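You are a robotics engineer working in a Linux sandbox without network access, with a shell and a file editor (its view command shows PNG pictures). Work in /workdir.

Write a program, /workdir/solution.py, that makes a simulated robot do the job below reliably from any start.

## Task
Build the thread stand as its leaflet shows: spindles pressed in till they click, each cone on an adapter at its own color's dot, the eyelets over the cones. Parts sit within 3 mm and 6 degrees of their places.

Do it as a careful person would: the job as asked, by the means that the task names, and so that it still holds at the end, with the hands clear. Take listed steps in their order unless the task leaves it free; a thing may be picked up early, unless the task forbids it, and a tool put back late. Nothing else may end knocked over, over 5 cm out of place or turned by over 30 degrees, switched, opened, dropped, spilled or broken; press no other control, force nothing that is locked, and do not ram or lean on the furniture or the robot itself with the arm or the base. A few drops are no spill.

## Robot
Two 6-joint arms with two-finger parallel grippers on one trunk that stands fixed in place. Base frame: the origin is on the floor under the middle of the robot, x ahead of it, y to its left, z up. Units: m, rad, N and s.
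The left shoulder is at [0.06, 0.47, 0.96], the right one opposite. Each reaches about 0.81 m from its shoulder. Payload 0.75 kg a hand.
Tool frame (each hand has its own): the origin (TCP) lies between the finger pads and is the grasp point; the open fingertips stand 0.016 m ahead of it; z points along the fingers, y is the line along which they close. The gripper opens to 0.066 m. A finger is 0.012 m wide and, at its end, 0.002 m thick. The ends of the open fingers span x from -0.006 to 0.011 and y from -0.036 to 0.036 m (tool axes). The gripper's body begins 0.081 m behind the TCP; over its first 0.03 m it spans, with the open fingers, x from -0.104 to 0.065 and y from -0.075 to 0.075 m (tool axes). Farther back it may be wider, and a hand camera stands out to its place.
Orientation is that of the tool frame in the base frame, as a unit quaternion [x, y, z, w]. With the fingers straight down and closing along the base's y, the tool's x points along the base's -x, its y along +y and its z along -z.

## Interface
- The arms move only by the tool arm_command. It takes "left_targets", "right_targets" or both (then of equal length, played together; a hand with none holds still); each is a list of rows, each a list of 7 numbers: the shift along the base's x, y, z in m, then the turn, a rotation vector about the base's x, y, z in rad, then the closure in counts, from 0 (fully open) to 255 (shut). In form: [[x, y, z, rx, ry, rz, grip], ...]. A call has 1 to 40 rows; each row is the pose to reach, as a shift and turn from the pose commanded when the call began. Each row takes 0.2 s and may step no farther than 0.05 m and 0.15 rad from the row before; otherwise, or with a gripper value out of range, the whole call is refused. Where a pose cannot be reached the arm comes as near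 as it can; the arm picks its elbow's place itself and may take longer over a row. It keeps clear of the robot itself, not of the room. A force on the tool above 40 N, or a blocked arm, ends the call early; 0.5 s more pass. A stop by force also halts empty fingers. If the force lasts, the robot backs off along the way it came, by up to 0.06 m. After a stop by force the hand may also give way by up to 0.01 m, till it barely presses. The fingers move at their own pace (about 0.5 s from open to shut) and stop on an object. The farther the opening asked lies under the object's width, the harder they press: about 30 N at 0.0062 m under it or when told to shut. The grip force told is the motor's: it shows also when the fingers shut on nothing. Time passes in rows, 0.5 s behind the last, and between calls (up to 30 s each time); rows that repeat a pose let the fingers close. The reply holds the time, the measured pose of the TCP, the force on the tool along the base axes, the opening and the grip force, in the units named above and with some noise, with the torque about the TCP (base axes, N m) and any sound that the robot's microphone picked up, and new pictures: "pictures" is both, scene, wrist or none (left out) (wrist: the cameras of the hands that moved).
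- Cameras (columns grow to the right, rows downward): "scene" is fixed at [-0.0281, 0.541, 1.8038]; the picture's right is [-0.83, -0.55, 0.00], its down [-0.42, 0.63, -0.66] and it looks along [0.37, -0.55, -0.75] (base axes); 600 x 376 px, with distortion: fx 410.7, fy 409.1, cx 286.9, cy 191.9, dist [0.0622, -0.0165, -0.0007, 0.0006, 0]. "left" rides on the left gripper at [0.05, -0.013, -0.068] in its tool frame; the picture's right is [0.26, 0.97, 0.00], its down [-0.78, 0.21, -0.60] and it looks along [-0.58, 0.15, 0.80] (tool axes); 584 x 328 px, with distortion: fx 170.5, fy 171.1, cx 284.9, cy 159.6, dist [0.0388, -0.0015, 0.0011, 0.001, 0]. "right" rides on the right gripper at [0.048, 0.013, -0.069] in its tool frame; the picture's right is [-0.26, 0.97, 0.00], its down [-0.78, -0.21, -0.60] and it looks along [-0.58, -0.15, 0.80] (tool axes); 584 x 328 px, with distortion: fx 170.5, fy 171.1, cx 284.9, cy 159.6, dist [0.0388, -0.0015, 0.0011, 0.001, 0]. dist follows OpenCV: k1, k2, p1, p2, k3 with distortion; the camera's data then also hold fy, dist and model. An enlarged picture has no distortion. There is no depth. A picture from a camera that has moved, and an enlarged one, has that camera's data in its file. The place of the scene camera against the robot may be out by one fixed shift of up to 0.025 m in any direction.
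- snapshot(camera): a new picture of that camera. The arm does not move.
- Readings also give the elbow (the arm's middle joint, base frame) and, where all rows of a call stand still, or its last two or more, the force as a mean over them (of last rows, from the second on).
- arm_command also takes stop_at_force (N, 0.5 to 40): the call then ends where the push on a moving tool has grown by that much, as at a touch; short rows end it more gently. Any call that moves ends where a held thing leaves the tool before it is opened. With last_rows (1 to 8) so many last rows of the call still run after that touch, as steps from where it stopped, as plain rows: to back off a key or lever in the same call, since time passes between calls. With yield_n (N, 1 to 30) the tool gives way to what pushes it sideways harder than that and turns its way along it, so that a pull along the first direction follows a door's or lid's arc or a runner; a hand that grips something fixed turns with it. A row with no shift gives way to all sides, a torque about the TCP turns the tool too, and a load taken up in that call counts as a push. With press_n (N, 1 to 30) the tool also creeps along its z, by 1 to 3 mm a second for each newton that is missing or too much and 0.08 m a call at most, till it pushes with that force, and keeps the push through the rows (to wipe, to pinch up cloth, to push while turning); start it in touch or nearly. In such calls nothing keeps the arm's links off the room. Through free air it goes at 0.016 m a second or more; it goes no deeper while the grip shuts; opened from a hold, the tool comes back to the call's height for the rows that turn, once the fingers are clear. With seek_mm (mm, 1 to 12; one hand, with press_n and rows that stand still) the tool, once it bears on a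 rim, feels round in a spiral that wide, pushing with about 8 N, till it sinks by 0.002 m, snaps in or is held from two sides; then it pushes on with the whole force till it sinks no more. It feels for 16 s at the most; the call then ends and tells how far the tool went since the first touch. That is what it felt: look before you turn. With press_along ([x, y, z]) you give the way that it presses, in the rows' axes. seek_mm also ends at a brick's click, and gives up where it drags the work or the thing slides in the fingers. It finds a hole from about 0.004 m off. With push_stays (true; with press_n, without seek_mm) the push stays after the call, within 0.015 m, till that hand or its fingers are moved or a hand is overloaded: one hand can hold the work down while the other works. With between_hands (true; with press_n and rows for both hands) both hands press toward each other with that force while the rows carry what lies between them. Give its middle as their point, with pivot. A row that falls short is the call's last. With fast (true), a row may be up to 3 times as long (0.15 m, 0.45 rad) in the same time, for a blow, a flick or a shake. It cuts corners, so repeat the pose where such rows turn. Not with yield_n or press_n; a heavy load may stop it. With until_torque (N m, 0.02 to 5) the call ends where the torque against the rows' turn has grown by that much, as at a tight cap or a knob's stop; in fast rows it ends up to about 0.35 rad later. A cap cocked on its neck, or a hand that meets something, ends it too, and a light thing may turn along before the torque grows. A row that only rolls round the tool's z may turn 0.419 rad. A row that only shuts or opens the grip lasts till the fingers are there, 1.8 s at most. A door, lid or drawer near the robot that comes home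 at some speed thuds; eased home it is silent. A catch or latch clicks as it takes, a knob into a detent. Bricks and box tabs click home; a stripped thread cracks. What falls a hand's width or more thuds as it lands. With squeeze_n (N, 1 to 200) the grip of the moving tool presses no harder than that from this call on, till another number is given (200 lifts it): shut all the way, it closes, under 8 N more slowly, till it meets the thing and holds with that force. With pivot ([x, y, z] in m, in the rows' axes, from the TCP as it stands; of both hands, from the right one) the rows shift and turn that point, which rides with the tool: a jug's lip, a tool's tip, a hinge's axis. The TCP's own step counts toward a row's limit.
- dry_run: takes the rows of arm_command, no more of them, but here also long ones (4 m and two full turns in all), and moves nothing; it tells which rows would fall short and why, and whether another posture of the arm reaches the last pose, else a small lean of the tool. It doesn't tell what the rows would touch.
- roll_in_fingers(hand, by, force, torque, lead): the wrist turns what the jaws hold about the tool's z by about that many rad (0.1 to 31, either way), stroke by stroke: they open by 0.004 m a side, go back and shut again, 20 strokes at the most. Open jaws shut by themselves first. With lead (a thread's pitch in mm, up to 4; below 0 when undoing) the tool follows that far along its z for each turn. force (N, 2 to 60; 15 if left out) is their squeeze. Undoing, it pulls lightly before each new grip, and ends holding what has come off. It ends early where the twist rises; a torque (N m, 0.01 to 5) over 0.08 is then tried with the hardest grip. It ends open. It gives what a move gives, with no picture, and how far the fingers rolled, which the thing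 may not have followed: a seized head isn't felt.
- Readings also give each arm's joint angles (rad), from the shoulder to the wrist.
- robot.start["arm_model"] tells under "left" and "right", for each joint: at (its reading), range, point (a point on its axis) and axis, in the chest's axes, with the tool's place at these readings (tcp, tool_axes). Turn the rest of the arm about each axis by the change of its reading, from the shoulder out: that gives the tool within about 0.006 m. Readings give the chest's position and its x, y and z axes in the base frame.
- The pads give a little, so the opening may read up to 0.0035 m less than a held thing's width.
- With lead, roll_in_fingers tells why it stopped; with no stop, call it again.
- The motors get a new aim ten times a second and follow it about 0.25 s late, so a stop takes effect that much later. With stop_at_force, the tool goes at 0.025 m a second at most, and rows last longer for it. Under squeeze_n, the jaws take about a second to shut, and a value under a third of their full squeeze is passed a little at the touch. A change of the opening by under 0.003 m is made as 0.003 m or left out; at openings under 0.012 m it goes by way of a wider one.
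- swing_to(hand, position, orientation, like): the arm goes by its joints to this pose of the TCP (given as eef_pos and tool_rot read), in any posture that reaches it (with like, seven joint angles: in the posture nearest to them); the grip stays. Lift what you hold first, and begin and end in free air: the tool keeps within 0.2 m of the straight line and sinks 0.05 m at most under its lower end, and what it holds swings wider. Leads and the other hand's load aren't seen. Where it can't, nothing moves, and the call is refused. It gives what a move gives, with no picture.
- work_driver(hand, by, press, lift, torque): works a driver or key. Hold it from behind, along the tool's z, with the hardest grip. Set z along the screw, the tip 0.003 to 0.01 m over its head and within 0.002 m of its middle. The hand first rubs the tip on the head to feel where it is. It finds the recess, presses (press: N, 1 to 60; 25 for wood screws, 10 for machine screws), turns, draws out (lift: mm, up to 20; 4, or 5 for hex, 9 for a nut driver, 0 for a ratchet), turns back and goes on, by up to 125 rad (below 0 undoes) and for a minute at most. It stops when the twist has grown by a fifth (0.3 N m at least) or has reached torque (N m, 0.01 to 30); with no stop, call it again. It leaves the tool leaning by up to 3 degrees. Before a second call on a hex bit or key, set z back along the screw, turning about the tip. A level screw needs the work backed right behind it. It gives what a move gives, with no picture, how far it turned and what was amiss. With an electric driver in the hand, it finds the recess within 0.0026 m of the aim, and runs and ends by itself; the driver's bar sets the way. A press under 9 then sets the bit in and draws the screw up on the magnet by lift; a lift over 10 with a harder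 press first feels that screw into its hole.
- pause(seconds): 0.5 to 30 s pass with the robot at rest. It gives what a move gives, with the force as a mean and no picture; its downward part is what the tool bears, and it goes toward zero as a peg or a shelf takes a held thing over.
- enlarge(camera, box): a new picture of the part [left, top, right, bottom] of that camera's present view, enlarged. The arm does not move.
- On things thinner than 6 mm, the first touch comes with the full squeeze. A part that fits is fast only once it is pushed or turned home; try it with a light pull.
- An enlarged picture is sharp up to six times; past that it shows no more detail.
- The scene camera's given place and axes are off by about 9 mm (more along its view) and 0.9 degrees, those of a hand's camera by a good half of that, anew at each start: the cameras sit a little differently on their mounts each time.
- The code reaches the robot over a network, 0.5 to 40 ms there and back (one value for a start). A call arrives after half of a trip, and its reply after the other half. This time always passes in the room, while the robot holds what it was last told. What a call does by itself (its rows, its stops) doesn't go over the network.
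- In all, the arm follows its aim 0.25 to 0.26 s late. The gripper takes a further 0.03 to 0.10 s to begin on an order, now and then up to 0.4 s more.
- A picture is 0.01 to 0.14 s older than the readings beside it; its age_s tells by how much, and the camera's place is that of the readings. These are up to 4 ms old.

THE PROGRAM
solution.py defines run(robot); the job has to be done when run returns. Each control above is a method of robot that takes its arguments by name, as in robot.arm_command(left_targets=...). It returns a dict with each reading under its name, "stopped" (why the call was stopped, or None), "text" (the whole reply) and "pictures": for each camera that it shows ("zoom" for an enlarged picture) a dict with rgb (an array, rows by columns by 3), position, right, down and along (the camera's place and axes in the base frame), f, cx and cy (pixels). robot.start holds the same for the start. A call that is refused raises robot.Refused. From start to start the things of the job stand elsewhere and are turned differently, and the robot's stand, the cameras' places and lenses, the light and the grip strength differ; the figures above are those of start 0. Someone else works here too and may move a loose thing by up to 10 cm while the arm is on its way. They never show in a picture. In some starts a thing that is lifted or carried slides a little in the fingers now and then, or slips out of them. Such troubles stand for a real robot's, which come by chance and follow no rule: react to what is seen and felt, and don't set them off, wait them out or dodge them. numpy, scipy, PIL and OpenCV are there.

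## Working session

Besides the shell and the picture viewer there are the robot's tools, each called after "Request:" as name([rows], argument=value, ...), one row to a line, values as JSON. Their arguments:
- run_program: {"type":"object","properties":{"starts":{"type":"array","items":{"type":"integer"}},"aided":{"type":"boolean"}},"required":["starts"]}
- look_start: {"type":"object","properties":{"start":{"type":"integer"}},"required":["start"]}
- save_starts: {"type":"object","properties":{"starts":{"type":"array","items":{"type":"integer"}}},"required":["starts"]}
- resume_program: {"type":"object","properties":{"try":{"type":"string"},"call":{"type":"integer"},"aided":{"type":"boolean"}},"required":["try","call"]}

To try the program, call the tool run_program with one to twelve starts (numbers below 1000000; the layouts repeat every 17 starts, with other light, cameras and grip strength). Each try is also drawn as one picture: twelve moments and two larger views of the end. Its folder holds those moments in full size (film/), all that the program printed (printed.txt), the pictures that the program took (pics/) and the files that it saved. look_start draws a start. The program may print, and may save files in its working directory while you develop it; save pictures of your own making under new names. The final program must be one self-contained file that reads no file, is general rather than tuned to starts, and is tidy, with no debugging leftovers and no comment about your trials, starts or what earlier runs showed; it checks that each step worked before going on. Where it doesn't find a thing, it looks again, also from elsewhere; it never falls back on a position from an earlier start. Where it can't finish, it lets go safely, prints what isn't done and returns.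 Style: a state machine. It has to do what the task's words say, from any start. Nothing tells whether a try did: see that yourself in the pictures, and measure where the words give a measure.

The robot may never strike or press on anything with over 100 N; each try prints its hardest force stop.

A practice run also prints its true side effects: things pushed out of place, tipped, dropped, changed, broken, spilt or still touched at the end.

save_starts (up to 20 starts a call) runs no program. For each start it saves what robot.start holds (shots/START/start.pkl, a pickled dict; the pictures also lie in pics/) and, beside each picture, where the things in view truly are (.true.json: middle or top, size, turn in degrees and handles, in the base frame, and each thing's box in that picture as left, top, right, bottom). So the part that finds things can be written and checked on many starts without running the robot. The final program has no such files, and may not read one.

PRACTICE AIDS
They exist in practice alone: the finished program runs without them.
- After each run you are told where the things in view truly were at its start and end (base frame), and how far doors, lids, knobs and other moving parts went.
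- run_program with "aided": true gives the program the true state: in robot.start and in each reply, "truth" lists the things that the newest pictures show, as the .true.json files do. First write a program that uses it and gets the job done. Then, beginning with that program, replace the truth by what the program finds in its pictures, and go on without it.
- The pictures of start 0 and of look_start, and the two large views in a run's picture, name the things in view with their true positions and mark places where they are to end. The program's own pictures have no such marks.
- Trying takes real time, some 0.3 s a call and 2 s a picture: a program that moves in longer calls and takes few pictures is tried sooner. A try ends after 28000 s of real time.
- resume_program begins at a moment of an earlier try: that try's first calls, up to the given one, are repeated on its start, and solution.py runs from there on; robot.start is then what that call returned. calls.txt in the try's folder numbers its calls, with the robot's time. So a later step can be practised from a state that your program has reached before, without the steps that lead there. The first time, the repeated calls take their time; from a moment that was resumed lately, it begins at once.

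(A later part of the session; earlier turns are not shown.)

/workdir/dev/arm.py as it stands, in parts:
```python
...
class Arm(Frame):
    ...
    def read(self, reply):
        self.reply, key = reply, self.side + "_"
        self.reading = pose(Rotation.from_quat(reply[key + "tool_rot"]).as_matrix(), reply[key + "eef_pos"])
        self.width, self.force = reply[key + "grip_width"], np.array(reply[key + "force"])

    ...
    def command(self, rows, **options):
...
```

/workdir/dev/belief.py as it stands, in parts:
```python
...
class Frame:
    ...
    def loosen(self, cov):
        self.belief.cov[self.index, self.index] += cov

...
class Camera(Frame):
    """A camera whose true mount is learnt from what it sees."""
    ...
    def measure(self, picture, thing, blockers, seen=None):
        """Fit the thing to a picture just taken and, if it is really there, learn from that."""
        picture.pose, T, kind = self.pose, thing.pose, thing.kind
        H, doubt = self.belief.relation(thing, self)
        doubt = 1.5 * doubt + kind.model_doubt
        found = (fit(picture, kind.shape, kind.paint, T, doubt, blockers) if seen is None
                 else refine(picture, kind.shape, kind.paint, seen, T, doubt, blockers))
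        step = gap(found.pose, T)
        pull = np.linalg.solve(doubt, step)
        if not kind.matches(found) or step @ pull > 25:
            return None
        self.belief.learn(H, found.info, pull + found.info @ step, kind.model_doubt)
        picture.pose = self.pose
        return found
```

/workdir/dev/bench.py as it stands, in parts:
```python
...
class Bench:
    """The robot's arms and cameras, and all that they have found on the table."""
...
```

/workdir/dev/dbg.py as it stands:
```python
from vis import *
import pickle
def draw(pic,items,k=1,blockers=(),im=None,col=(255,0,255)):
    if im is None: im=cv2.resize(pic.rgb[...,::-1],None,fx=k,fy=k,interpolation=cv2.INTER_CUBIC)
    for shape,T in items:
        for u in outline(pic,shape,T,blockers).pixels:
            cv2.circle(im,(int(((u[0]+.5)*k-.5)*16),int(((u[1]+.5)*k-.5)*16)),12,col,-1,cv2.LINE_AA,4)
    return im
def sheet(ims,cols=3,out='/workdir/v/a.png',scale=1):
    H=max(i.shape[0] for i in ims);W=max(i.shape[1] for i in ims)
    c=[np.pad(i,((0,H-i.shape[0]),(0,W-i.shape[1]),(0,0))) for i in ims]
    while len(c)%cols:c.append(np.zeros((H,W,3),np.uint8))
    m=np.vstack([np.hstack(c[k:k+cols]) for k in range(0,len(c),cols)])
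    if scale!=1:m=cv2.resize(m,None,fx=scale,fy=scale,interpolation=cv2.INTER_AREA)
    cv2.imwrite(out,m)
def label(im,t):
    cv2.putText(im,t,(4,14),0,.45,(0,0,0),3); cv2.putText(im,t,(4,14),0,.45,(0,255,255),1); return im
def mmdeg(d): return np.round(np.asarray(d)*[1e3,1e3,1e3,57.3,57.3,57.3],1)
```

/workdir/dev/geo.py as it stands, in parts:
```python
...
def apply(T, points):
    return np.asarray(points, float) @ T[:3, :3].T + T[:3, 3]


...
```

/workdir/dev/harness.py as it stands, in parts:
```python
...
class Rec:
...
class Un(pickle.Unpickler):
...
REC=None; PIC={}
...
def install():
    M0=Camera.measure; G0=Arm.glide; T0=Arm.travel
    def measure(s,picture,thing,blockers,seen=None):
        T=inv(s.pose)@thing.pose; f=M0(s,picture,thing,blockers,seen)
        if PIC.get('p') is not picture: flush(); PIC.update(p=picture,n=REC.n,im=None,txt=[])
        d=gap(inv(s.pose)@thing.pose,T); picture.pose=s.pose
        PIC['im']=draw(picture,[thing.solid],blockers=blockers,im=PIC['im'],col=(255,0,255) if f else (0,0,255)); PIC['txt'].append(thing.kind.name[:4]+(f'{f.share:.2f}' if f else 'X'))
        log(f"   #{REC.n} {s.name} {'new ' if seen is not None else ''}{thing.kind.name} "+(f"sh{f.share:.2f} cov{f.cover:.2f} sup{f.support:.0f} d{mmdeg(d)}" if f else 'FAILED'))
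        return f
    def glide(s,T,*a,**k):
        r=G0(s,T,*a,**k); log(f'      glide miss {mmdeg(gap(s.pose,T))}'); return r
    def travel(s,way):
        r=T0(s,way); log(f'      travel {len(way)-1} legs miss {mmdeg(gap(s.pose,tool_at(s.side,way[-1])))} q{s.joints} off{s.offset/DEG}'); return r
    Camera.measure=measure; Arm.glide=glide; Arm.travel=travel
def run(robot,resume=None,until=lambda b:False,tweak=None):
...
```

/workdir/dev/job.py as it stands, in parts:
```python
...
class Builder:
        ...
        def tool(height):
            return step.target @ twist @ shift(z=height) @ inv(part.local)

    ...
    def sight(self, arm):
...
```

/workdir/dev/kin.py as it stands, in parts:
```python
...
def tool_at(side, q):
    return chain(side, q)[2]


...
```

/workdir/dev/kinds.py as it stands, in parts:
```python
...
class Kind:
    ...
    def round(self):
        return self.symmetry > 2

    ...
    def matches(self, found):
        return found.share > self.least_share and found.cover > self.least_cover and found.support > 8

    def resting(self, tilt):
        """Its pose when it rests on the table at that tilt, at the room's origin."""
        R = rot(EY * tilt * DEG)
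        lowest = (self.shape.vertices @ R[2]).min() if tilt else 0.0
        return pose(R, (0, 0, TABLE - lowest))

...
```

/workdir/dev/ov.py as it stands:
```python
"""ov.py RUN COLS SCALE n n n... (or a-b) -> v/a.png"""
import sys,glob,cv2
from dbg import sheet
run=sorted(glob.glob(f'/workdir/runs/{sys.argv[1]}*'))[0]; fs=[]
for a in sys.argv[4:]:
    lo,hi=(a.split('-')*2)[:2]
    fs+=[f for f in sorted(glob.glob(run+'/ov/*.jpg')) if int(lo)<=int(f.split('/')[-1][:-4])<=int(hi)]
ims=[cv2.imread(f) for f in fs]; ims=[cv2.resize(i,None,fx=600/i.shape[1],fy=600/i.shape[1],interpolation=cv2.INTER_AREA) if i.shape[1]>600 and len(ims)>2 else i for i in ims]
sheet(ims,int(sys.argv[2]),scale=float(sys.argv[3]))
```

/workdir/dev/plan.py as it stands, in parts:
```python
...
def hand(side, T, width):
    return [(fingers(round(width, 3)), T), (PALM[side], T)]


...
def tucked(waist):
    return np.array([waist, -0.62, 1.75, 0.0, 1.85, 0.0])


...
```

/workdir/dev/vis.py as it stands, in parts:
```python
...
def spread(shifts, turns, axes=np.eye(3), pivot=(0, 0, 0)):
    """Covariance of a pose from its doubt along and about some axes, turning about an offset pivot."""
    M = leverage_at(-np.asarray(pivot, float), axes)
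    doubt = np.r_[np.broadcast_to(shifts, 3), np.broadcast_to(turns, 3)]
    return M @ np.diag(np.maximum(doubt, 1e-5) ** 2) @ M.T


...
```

View /workdir/v/a.png

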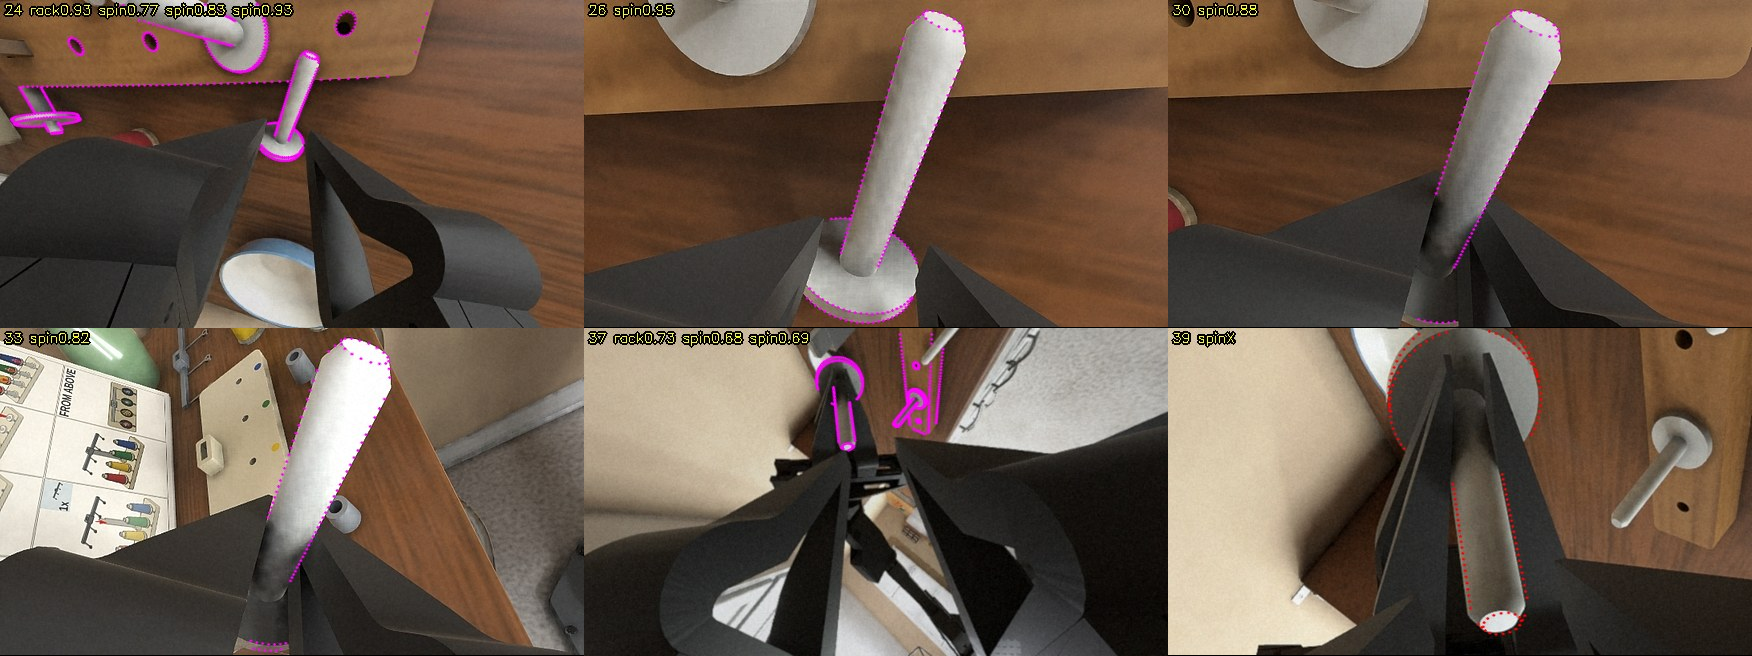

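```bash
cd /workdir/dev; python - <<'E'
s=open('harness.py').read()
s=s.replace("r'(t|left_\\w+( \\w+)?|right_\\w+( \\w+)?|chest \\w+|truth):'","r'((t|left_\\w+( \\w+)?|right_\\w+( \\w+)?|chest \\w+|truth):|\\w+ joints allow)'")
s=s.replace("    Camera.measure=measure;","""    F0=Arm.follow; SAG=open('sag.txt','w')
    def follow(s,postures,free=True,**k):
        q0=s.joints; r=F0(s,postures,free,**k)
        if r and free: print(s.side,REC.n,*np.r_[s.aim,s.joints,s.heading,q0,s.force].round(5),file=SAG,flush=True)
        return r
    Arm.follow=follow
    Camera.measure=measure;""")
open('harness.py','w').write(s)
s=open('kinds.py').read()
s=s.replace('''    def resting(self''','''    def tracks(self, found):
        """A thing that was expected just there may be in deep shade."""
        return found.share > self.least_share and found.share ** 2 * found.cover > 0.08 and found.support > 8

    def resting(self''')
open('kinds.py','w').write(s)
s=open('belief.py').read()
s=s.replace("if not kind.matches(found) or step","if not kind.tracks(found) or step")
open('belief.py','w').write(s)
E
cat > ../solution.py <<'E'
import sys; sys.path.insert(0,'/workdir/dev')
import harness
from harness import *
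def insert(self,arm,tool):
    b=self.bench; part=arm.load
    for h in (8,5,2,0,-3,-6,-9,-12,-16,-20,-25,-30):
        arm.glide(tool(h*MM),0.003,free=False)
        arm.command(np.zeros((3,6)))
        print(h,mmdeg(gap(part.pose,self.step.target))[:5],arm.reply['right_mean force'],[t['centre'] for t in harness.REC.truth if 'spindle' in t['name'] and t['centre'][1]<-.05])
        if h in(2,-6,-16,-30):
            part.loosen(spread(1*MM,1*DEG)); arm.loosen(np.diag(OFFSET_DRIFT**2)*.3); self.sight(arm); print('   seen',mmdeg(gap(part.pose,self.step.target))[:5])
Builder.insert=insert
def run(robot):
    harness.run(robot, ('013_start16',32), until=lambda b: sum(1 for s in b.steps if s.part)>=1)
E
```

```text
(no output)
```

Request:
resume_program(try="013_start16", call=32, aided=true)

```text
start 16: the program ran to its end; ended at 105 s after 45 calls; force stops 0; side effects: none; picture: runs/014_start16/film.png
truly, at the start (base frame, m): thread stand base middle [0.512, -0.216, 0.928], turned -87.0 degrees; cone adapter middle [0.36, -0.062, 0.922], turned -110.0 degrees; red thread cone middle [0.357, -0.533, 0.95], turned 26.0 degrees; cone adapter middle [0.42, -0.224, 0.922], turned -107.0 degrees; yellow thread cone middle [0.444, -0.402, 0.95], turned -109.0 degrees; cone adapter middle [0.336, -0.155, 0.922], turned -41.0 degrees; green thread cone middle [0.365, -0.448, 0.95], turned -97.0 degrees; cone adapter middle [0.355, -0.288, 0.922], turned 52.0 degrees; blue thread cone middle [0.461, -0.5, 0.95], turned -5.0 degrees; flat mast middle [0.417, 0.023, 0.994], turned -85.0 degrees; thread guide bar middle [0.542, -0.519, 0.917], turned -92.0 degrees; cone spindle middle [0.357, 0.224, 0.922], turned -143.0 degrees; cone spindle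 middle [0.401, 0.192, 0.963], turned -85.0 degrees; cone spindle middle [0.407, 0.135, 0.963], turned -85.0 degrees; cone spindle middle [0.339, -0.015, 0.922], turned 71.0 degrees; thread stand leaflet middle [0.694, -0.24, 1.042], turned -90.0 degrees
truly, at the end (base frame, m): thread stand base middle [0.512, -0.216, 0.928], turned -87.0 degrees; cone adapter middle [0.36, -0.062, 0.922], turned -110.0 degrees; red thread cone middle [0.357, -0.533, 0.95], turned 26.0 degrees; cone adapter middle [0.42, -0.224, 0.922], turned -107.0 degrees; yellow thread cone middle [0.444, -0.402, 0.95], turned -109.0 degrees; cone adapter middle [0.336, -0.155, 0.922], turned -41.0 degrees; green thread cone middle [0.365, -0.448, 0.95], turned -97.0 degrees; cone adapter middle [0.355, -0.288, 0.922], turned 52.0 degrees; blue thread cone middle [0.461, -0.5, 0.95], turned -5.0 degrees; flat mast middle [0.417, 0.024, 0.994], turned -85.0 degrees; thread guide bar middle [0.542, -0.519, 0.917], turned -92.0 degrees; cone spindle middle [0.357, 0.224, 0.922], turned -143.0 degrees; cone spindle middle [0.401, 0.193, 0.963], turned -85.0 degrees; cone spindle middle [0.492, -0.118, 0.954], turned -97.0 degrees; cone spindle middle [0.339, -0.015, 0.922], turned 71.0 degrees; thimble middle [0.54, -0.02, 0.92], turned 90.0 degrees
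8 [-1.   0.2  9.   0.1  0.1] [0.74, 0.31, 2.17] [[0.491, -0.117, 0.962]]
5 [-0.6  0.2  6.7  0.3 -0.1] [0.46, 0.87, 2.27] [[0.492, -0.118, 0.96]]
2 [-0.4 -0.2  3.5 -0.2 -0.2] [-2.03, -2.53, 1.4] [[0.492, -0.118, 0.957]]
   seen [ 0.5 -0.4  3.3  0.2  0.1]
0 [-0.4 -0.2  1.8  0.1 -0.1] [0.25, 0.56, 1.81] [[0.492, -0.118, 0.955]]
-3 [ 0.1  0.3  1.2  0.4 -0.4] [-1.81, 0.03, 5.04] [[0.492, -0.117, 0.955]]
-6 [ 0.4  0.4  1.2  0.5 -0.7] [-4.55, -2.0, 7.19] [[0.492, -0.117, 0.955]]
   seen [0.7 0.2 1.5 0.  0.5]
-9 [ 0.4 -0.1  1.2  0.2 -1.1] [-3.18, -2.13, 8.17] [[0.492, -0.117, 0.955]]
-12 [ 0.7 -0.   1.1  0.4 -1.4] [-7.32, -6.54, 11.05] [[0.492, -0.117, 0.955]]
-16 [ 1.7  0.2  0.5  0.9 -1.7] [-8.29, -7.2, 13.7] [[0.493, -0.117, 0.954]]
   seen [ 1.2  0.2  1.2 -0.3  2.2]
-20 [ 2.5  0.2  0.3  0.6 -2.4] [-7.73, -5.71, 15.02] [[0.494, -0.117, 0.955]]
-25 [ 2.7  0.2  0.1  1.1 -2.7] [-9.93, -7.53, 17.36] [[0.494, -0.117, 0.954]]
-30 [ 3.1  0.5  0.   1.6 -3.1] [-11.99, -7.85, 20.31] [[0.494, -0.117, 0.955]]
   seen [ 2.6 -0.6  0.8 -1.9 -0.3]
done 1 calls 77 wall 76 cpu 3
```

```bash
cd /workdir; grep '^#' runs/014_start16/log.txt | cut -c1-260 | tail -28; grep -il click runs/014_start16/* 2>/dev/null; cd dev;  python ov.py 014_start16 3 1 20-80
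```

```text
#38 r 7 rows g255  F[-0.3  1.4  2.3] w9.6  
#41 r 2 rows g255  F[ 3.4  4.6 -2.1] w9.6  
#44 r 2 rows g255  F[0.9 0.8 2.3] w9.6  
#45 r 3 rows g255  F[0.8 1.  2.3] w9.6  
#46 r 2 rows g255  F[0.1 0.6 2. ] w9.6  
#47 r 3 rows g255  F[1.2 1.2 1.8] w9.6  
#48 r 2 rows g255  F[-2.2 -2.   1. ] w9.6  
#49 r 3 rows g255  F[-2.5 -2.4  1.3] w9.6  
#52 r 2 rows g255  F[0.2 1.4 2.3] w9.6  
#53 r 3 rows g255  F[0.4 1.3 1. ] w9.6  
#54 r 2 rows g255  F[-1.3  0.4  4.6] w9.6  
#55 r 3 rows g255  F[-1.5  0.   4.7] w9.6  
#56 r 3 rows g255  F[-5.4 -2.9  7.7] w9.6  
#57 r 3 rows g255  F[-4.5 -1.8  7.4] w9.6  
#60 r 4 rows g255  F[-2.6 -1.3  7.8] w9.6  
#61 r 3 rows g255  F[-2.9 -1.6  8.5] w9.6  
#62 r 5 rows g255  F[-7.5 -6.3 10.7] w9.6  
#63 r 3 rows g255  F[-7.8 -7.2 12. ] w9.6  
#64 r 6 rows g255  F[-8.9 -7.  14.4] w9.6  
#65 r 3 rows g255  F[-9.2 -7.  14.6] w9.6  
#68 r 8 rows g255  F[-6.8 -5.2 15.3] w9.4  
#69 r 3 rows g255  F[-7.6 -5.5 14.6] w9.4  
#70 r 9 rows g255  F[-9.8 -7.5 18. ] w9.4  
#71 r 3 rows g255  F[-10.3  -7.7  17.2] w9.4  
#72 r 10 rows g255  F[-11.2  -7.5  20.6] w9.6  
#73 r 3 rows g255  F[-12.5  -7.9  21.6] w9.6  
#76 r 2 rows g158  F[-1.2 -2.4 13.4] w25.8  heard: snap
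#77 r 5 rows g158  F[ 2.9  3.6 -2.6] w25.6  
```

View /workdir/v/a.png

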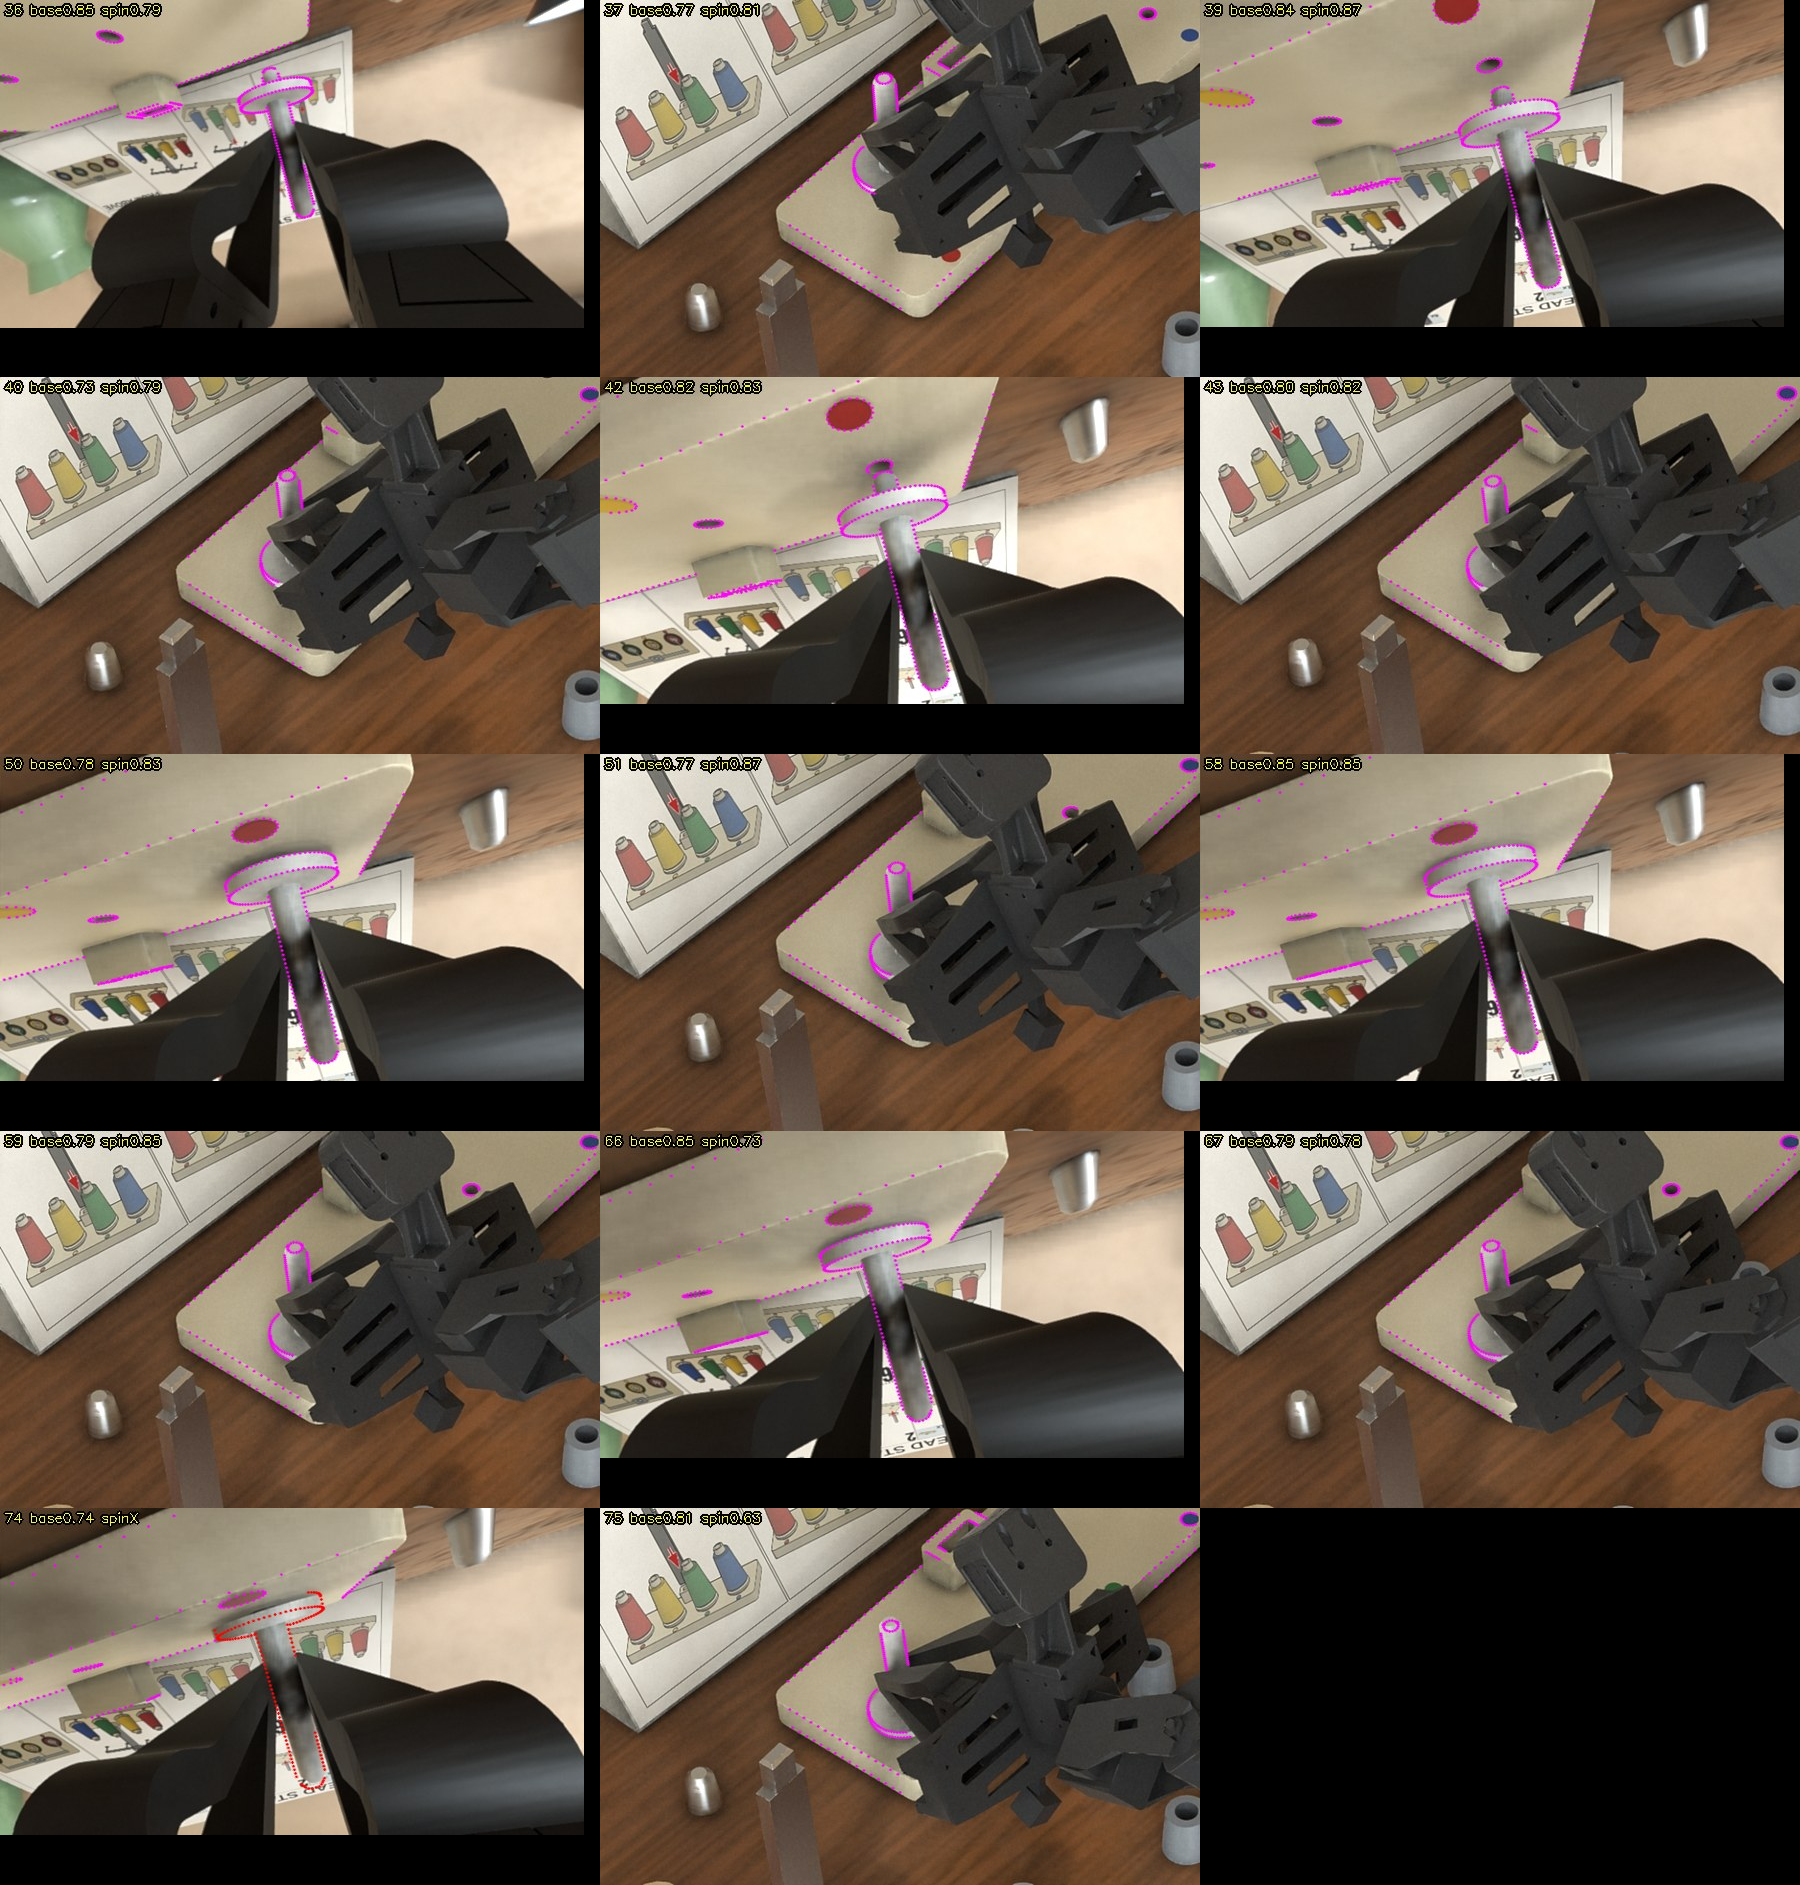

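```bash
cd /workdir/dev; python - <<'E'
s=open('harness.py').read()
s=s.replace("if r and free: print(s.side,REC.n,*np.r_[s.aim,s.joints,s.heading,q0,s.force].round(5)","if r: print(s.side,REC.n,int(free),*np.r_[s.aim,s.joints,s.heading,q0,s.force,s.reply[s.side+'_ft_torque']].round(5)")
open('harness.py','w').write(s)
E
cat > ../solution.py <<'E'
import sys; sys.path.insert(0,'/workdir/dev')
import harness
from harness import *
def run(robot):
    harness.LOG=open('log.txt','w'); harness.install(); R=harness.REC=Rec(robot)
    b=Bench(R); rng=np.random.default_rng(int(abs(robot.start['right_eef_pos'][0])*1e4))
    for arm in b.arms:
        sg=1 if arm.side=='right' else -1
        arm.travel([arm.posture,tucked(0.3*sg)])
        for k in range(14):
            while True:
                q=np.array([rng.uniform(.15,1.0)*sg,rng.uniform(-.5,.6),rng.uniform(.8,1.8),rng.uniform(-1.4,1.4),rng.uniform(.5,1.9),rng.uniform(-2,2)])
                ok=True
                for p in np.linspace(arm.posture,q,12)[1:]:
                    P=np.concatenate([apply(T,s.vertices) for s,T in hand(arm.side,tool_at(arm.side,p),.066)])
                    ok&=P[:,2].min()>1.09 and P[:,0].max()<.56 and (P[:,1]*sg).max()<.15 and (P[:,1]*sg).min()>-.57
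                if ok: break
            arm.travel([arm.posture,q])
            for d in (1,1,-1):
                v=rng.choice([-1,1],6) if d==1 and k>=0 and rng.random()<.5 or 'v' not in dir() else v
                arm.follow(np.linspace(arm.posture,arm.posture+d*v*.012,4)[1:])
        arm.travel([arm.posture,tucked(0.0)])
E
```

```text
(no output)
```

Request:
run_program(starts=[5,16,2], aided=true)

```text
start 5: the program ran to its end; ended at 249 s after 130 calls; force stops 0; side effects: none; picture: runs/015_start5/film.png
truly, at the start (base frame, m): thread stand base middle [0.57, -0.19, 0.928], turned -90.0 degrees; cone adapter middle [0.484, -0.054, 0.922], turned 112.0 degrees; red thread cone middle [0.479, -0.47, 0.95], turned -81.0 degrees; cone adapter middle [0.47, -0.152, 0.922], turned -99.0 degrees; yellow thread cone middle [0.531, -0.395, 0.95], turned -63.0 degrees; cone adapter middle [0.462, -0.2, 0.922], turned -3.0 degrees; green thread cone middle [0.436, -0.32, 0.95], turned 142.0 degrees; cone adapter middle [0.48, -0.251, 0.922], turned -98.0 degrees; blue thread cone middle [0.56, -0.508, 0.95], turned -68.0 degrees; flat mast middle [0.51, 0.057, 0.994], turned -79.0 degrees; thread guide bar middle [0.636, -0.445, 0.917], turned -90.0 degrees; cone spindle middle [0.517, 0.26, 0.935], turned -24.0 degrees; cone spindle middle [0.478, 0.224, 0.963], turned -79.0 degrees; cone spindle middle [0.456, 0.118, 0.934], turned -158.0 degrees; cone spindle middle [0.548, 0.02, 0.922], turned 163.0 degrees; spindle rack middle [0.488, 0.173, 0.923], turned -79.0 degrees
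truly, at the end (base frame, m): thread stand base middle [0.57, -0.19, 0.928], turned -90.0 degrees; cone adapter middle [0.484, -0.054, 0.922], turned 112.0 degrees; red thread cone middle [0.479, -0.47, 0.95], turned -81.0 degrees; cone adapter middle [0.47, -0.152, 0.922], turned -99.0 degrees; yellow thread cone middle [0.531, -0.395, 0.95], turned -63.0 degrees; cone adapter middle [0.462, -0.2, 0.922], turned -3.0 degrees; green thread cone middle [0.436, -0.32, 0.95], turned 142.0 degrees; cone adapter middle [0.48, -0.251, 0.922], turned -98.0 degrees; blue thread cone middle [0.56, -0.508, 0.95], turned -68.0 degrees; flat mast middle [0.51, 0.057, 0.994], turned -79.0 degrees; thread guide bar middle [0.636, -0.445, 0.917], turned -90.0 degrees; cone spindle middle [0.517, 0.26, 0.935], turned -24.0 degrees; cone spindle middle [0.478, 0.224, 0.963], turned -79.0 degrees; cone spindle middle [0.456, 0.118, 0.934], turned -158.0 degrees; cone spindle middle [0.548, 0.02, 0.922], turned 163.0 degrees
truly, parts that move: spare china cabinet right door turns from 0 (shut) to 104 (open) degrees: 0 at the start, 0 to 0 on the way, 0 at the end; spare china cabinet left door turns from 0 (shut) to 104 (open) degrees: 0 at the start, 0 to 0 on the way, 0 at the end

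start 16: the program ran to its end; ended at 263 s after 135 calls; force stops 0; side effects: none; picture: runs/015_start16/film.png
truly, at the start (base frame, m): thread stand base middle [0.512, -0.216, 0.928], turned -87.0 degrees; cone adapter middle [0.36, -0.062, 0.922], turned -110.0 degrees; red thread cone middle [0.357, -0.533, 0.95], turned 26.0 degrees; cone adapter middle [0.42, -0.224, 0.922], turned -107.0 degrees; yellow thread cone middle [0.444, -0.402, 0.95], turned -109.0 degrees; cone adapter middle [0.336, -0.155, 0.922], turned -41.0 degrees; green thread cone middle [0.365, -0.448, 0.95], turned -97.0 degrees; cone adapter middle [0.355, -0.288, 0.922], turned 52.0 degrees; blue thread cone middle [0.461, -0.5, 0.95], turned -5.0 degrees; flat mast middle [0.417, 0.023, 0.994], turned -85.0 degrees; thread guide bar middle [0.542, -0.519, 0.917], turned -92.0 degrees; cone spindle middle [0.357, 0.224, 0.922], turned -143.0 degrees; cone spindle middle [0.401, 0.192, 0.963], turned -85.0 degrees; cone spindle middle [0.407, 0.135, 0.963], turned -85.0 degrees; cone spindle middle [0.339, -0.015, 0.922], turned 71.0 degrees; thread stand leaflet middle [0.694, -0.24, 1.042], turned -90.0 degrees
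truly, at the end (base frame, m): thread stand base middle [0.512, -0.216, 0.928], turned -87.0 degrees; cone adapter middle [0.36, -0.062, 0.922], turned -110.0 degrees; red thread cone middle [0.357, -0.533, 0.95], turned 26.0 degrees; cone adapter middle [0.42, -0.224, 0.922], turned -107.0 degrees; yellow thread cone middle [0.444, -0.402, 0.95], turned -109.0 degrees; cone adapter middle [0.336, -0.155, 0.922], turned -41.0 degrees; green thread cone middle [0.365, -0.448, 0.95], turned -97.0 degrees; cone adapter middle [0.355, -0.288, 0.922], turned 52.0 degrees; blue thread cone middle [0.461, -0.5, 0.95], turned -5.0 degrees; flat mast middle [0.417, 0.023, 0.994], turned -85.0 degrees; thread guide bar middle [0.542, -0.519, 0.917], turned -92.0 degrees; cone spindle middle [0.357, 0.224, 0.922], turned -143.0 degrees; cone spindle middle [0.401, 0.192, 0.963], turned -85.0 degrees; cone spindle middle [0.407, 0.135, 0.963], turned -85.0 degrees; cone spindle middle [0.339, -0.015, 0.922], turned 71.0 degrees
truly, parts that move: spare china cabinet left door turns from 0 (shut) to 104 (open) degrees: 0 at the start, 0 to 0 on the way, 0 at the end; red thread drawer slides from 0 (shut) to 135 (open) mm: 0 at the start, 0 to 0 on the way, 0 at the end; gift cabinet left door turns from 0 (shut) to 104 (open) degrees: 0 at the start, 0 to 0 on the way, 0 at the end

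start 2: the program ran to its end; ended at 246 s after 129 calls; force stops 0; side effects: none; picture: runs/015_start2/film.png
truly, at the start (base frame, m): thread stand base middle [0.541, -0.176, 0.928], turned -99.0 degrees; cone adapter middle [0.402, -0.078, 0.922], turned 47.0 degrees; red thread cone middle [0.412, -0.542, 0.95], turned -87.0 degrees; cone adapter middle [0.415, -0.135, 0.922], turned -108.0 degrees; yellow thread cone middle [0.506, -0.363, 0.95], turned -65.0 degrees; cone adapter middle [0.431, -0.212, 0.922], turned 117.0 degrees; green thread cone middle [0.428, -0.418, 0.95], turned 83.0 degrees; cone adapter middle [0.42, -0.282, 0.922], turned -129.0 degrees; blue thread cone middle [0.503, -0.485, 0.95], turned 153.0 degrees; flat mast middle [0.425, 0.019, 0.994], turned -92.0 degrees; thread guide bar middle [0.597, -0.437, 0.917], turned -91.0 degrees; cone spindle middle [0.492, 0.186, 0.922], turned -44.0 degrees; cone spindle middle [0.43, 0.189, 0.963], turned -92.0 degrees; cone spindle middle [0.477, 0.142, 0.934], turned -27.0 degrees; cone spindle middle [0.508, 0.096, 0.922], turned -18.0 degrees; pin dish middle [0.66, 0.28, 0.93], turned 90.0 degrees
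truly, at the end (base frame, m): thread stand base middle [0.541, -0.176, 0.928], turned -99.0 degrees; cone adapter middle [0.402, -0.078, 0.922], turned 47.0 degrees; red thread cone middle [0.412, -0.542, 0.95], turned -87.0 degrees; cone adapter middle [0.415, -0.135, 0.922], turned -108.0 degrees; yellow thread cone middle [0.506, -0.363, 0.95], turned -65.0 degrees; cone adapter middle [0.431, -0.212, 0.922], turned 117.0 degrees; green thread cone middle [0.428, -0.418, 0.95], turned 83.0 degrees; cone adapter middle [0.42, -0.282, 0.922], turned -129.0 degrees; blue thread cone middle [0.503, -0.485, 0.95], turned 153.0 degrees; flat mast middle [0.425, 0.019, 0.994], turned -92.0 degrees; thread guide bar middle [0.597, -0.437, 0.917], turned -91.0 degrees; cone spindle middle [0.492, 0.186, 0.922], turned -44.0 degrees; cone spindle middle [0.43, 0.189, 0.963], turned -92.0 degrees; cone spindle middle [0.477, 0.142, 0.934], turned -27.0 degrees; cone spindle middle [0.508, 0.096, 0.922], turned -18.0 degrees
```

```bash
cd /workdir && ls dev runs && wc -l dev/*.py && cat solution.py
```

```text
dev:
__pycache__
arm.py
belief.py
bench.py
c1.py
c2.py
c3.py
c4.py
dbg.py
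geo.py
harness.py
job.py
k1.py
k2.py
k3.py
kin.py
kin_006_start7.pkl
kin_old.py
kinds.py
m1.py
m2.py
m3.py
m4.py
meas.py
ov.py
paper.py
plan.py
s1.py
shapes.py
t1.py
vis.py
vis_old.py
xl.py

runs:
002_start1
003_start7
004_start7
005_start7
006_start7
007_start12
007_start7
008_start7
009_start0
010_start100
010_start101
011_start102
011_start103
011_start104
011_start105
011_start106
011_start107
011_start108
011_start109
012_start102
012_start104
012_start108
012_start110
012_start111
012_start112
012_start113
012_start114
012_start115
012_start116
012_start117
013_start16
013_start5
014_start16
015_start16
015_start2
015_start5
   108 dev/arm.py
   130 dev/belief.py
   193 dev/bench.py
    55 dev/c1.py
    19 dev/c2.py
     9 dev/c3.py
    23 dev/c4.py
    18 dev/dbg.py
    79 dev/geo.py
    76 dev/harness.py
   224 dev/job.py
    45 dev/k1.py
    22 dev/k2.py
    33 dev/k3.py
    63 dev/kin.py
    60 dev/kin_old.py
    99 dev/kinds.py
    32 dev/m1.py
    51 dev/m2.py
    61 dev/m3.py
    31 dev/m4.py
    51 dev/meas.py
     9 dev/ov.py
    56 dev/paper.py
   272 dev/plan.py
    59 dev/s1.py
   259 dev/shapes.py
    13 dev/t1.py
   310 dev/vis.py
   168 dev/vis_old.py
    38 dev/xl.py
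  2666 total
import sys; sys.path.insert(0,'/workdir/dev')
import harness
from harness import *
def run(robot):
    harness.LOG=open('log.txt','w'); harness.install(); R=harness.REC=Rec(robot)
    b=Bench(R); rng=np.random.default_rng(int(abs(robot.start['right_eef_pos'][0])*1e4))
    for arm in b.arms:
        sg=1 if arm.side=='right' else -1
        arm.travel([arm.posture,tucked(0.3*sg)])
        for k in range(14):
            while True:
                q=np.array([rng.uniform(.15,1.0)*sg,rng.uniform(-.5,.6),rng.uniform(.8,1.8),rng.uniform(-1.4,1.4),rng.uniform(.5,1.9),rng.uniform(-2,2)])
                ok=True
                for p in np.linspace(arm.posture,q,12)[1:]:
                    P=np.concatenate([apply(T,s.vertices) for s,T in hand(arm.side,tool_at(arm.side,p),.066)])
                    ok&=P[:,2].min()>1.09 and P[:,0].max()<.56 and (P[:,1]*sg).max()<.15 and (P[:,1]*sg).min()>-.57
                if ok: break
            arm.travel([arm.posture,q])
            for d in (1,1,-1):
                v=rng.choice([-1,1],6) if d==1 and k>=0 and rng.random()<.5 or 'v' not in dir() else v
                arm.follow(np.linspace(arm.posture,arm.posture+d*v*.012,4)[1:])
        arm.travel([arm.posture,tucked(0.0)])
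```

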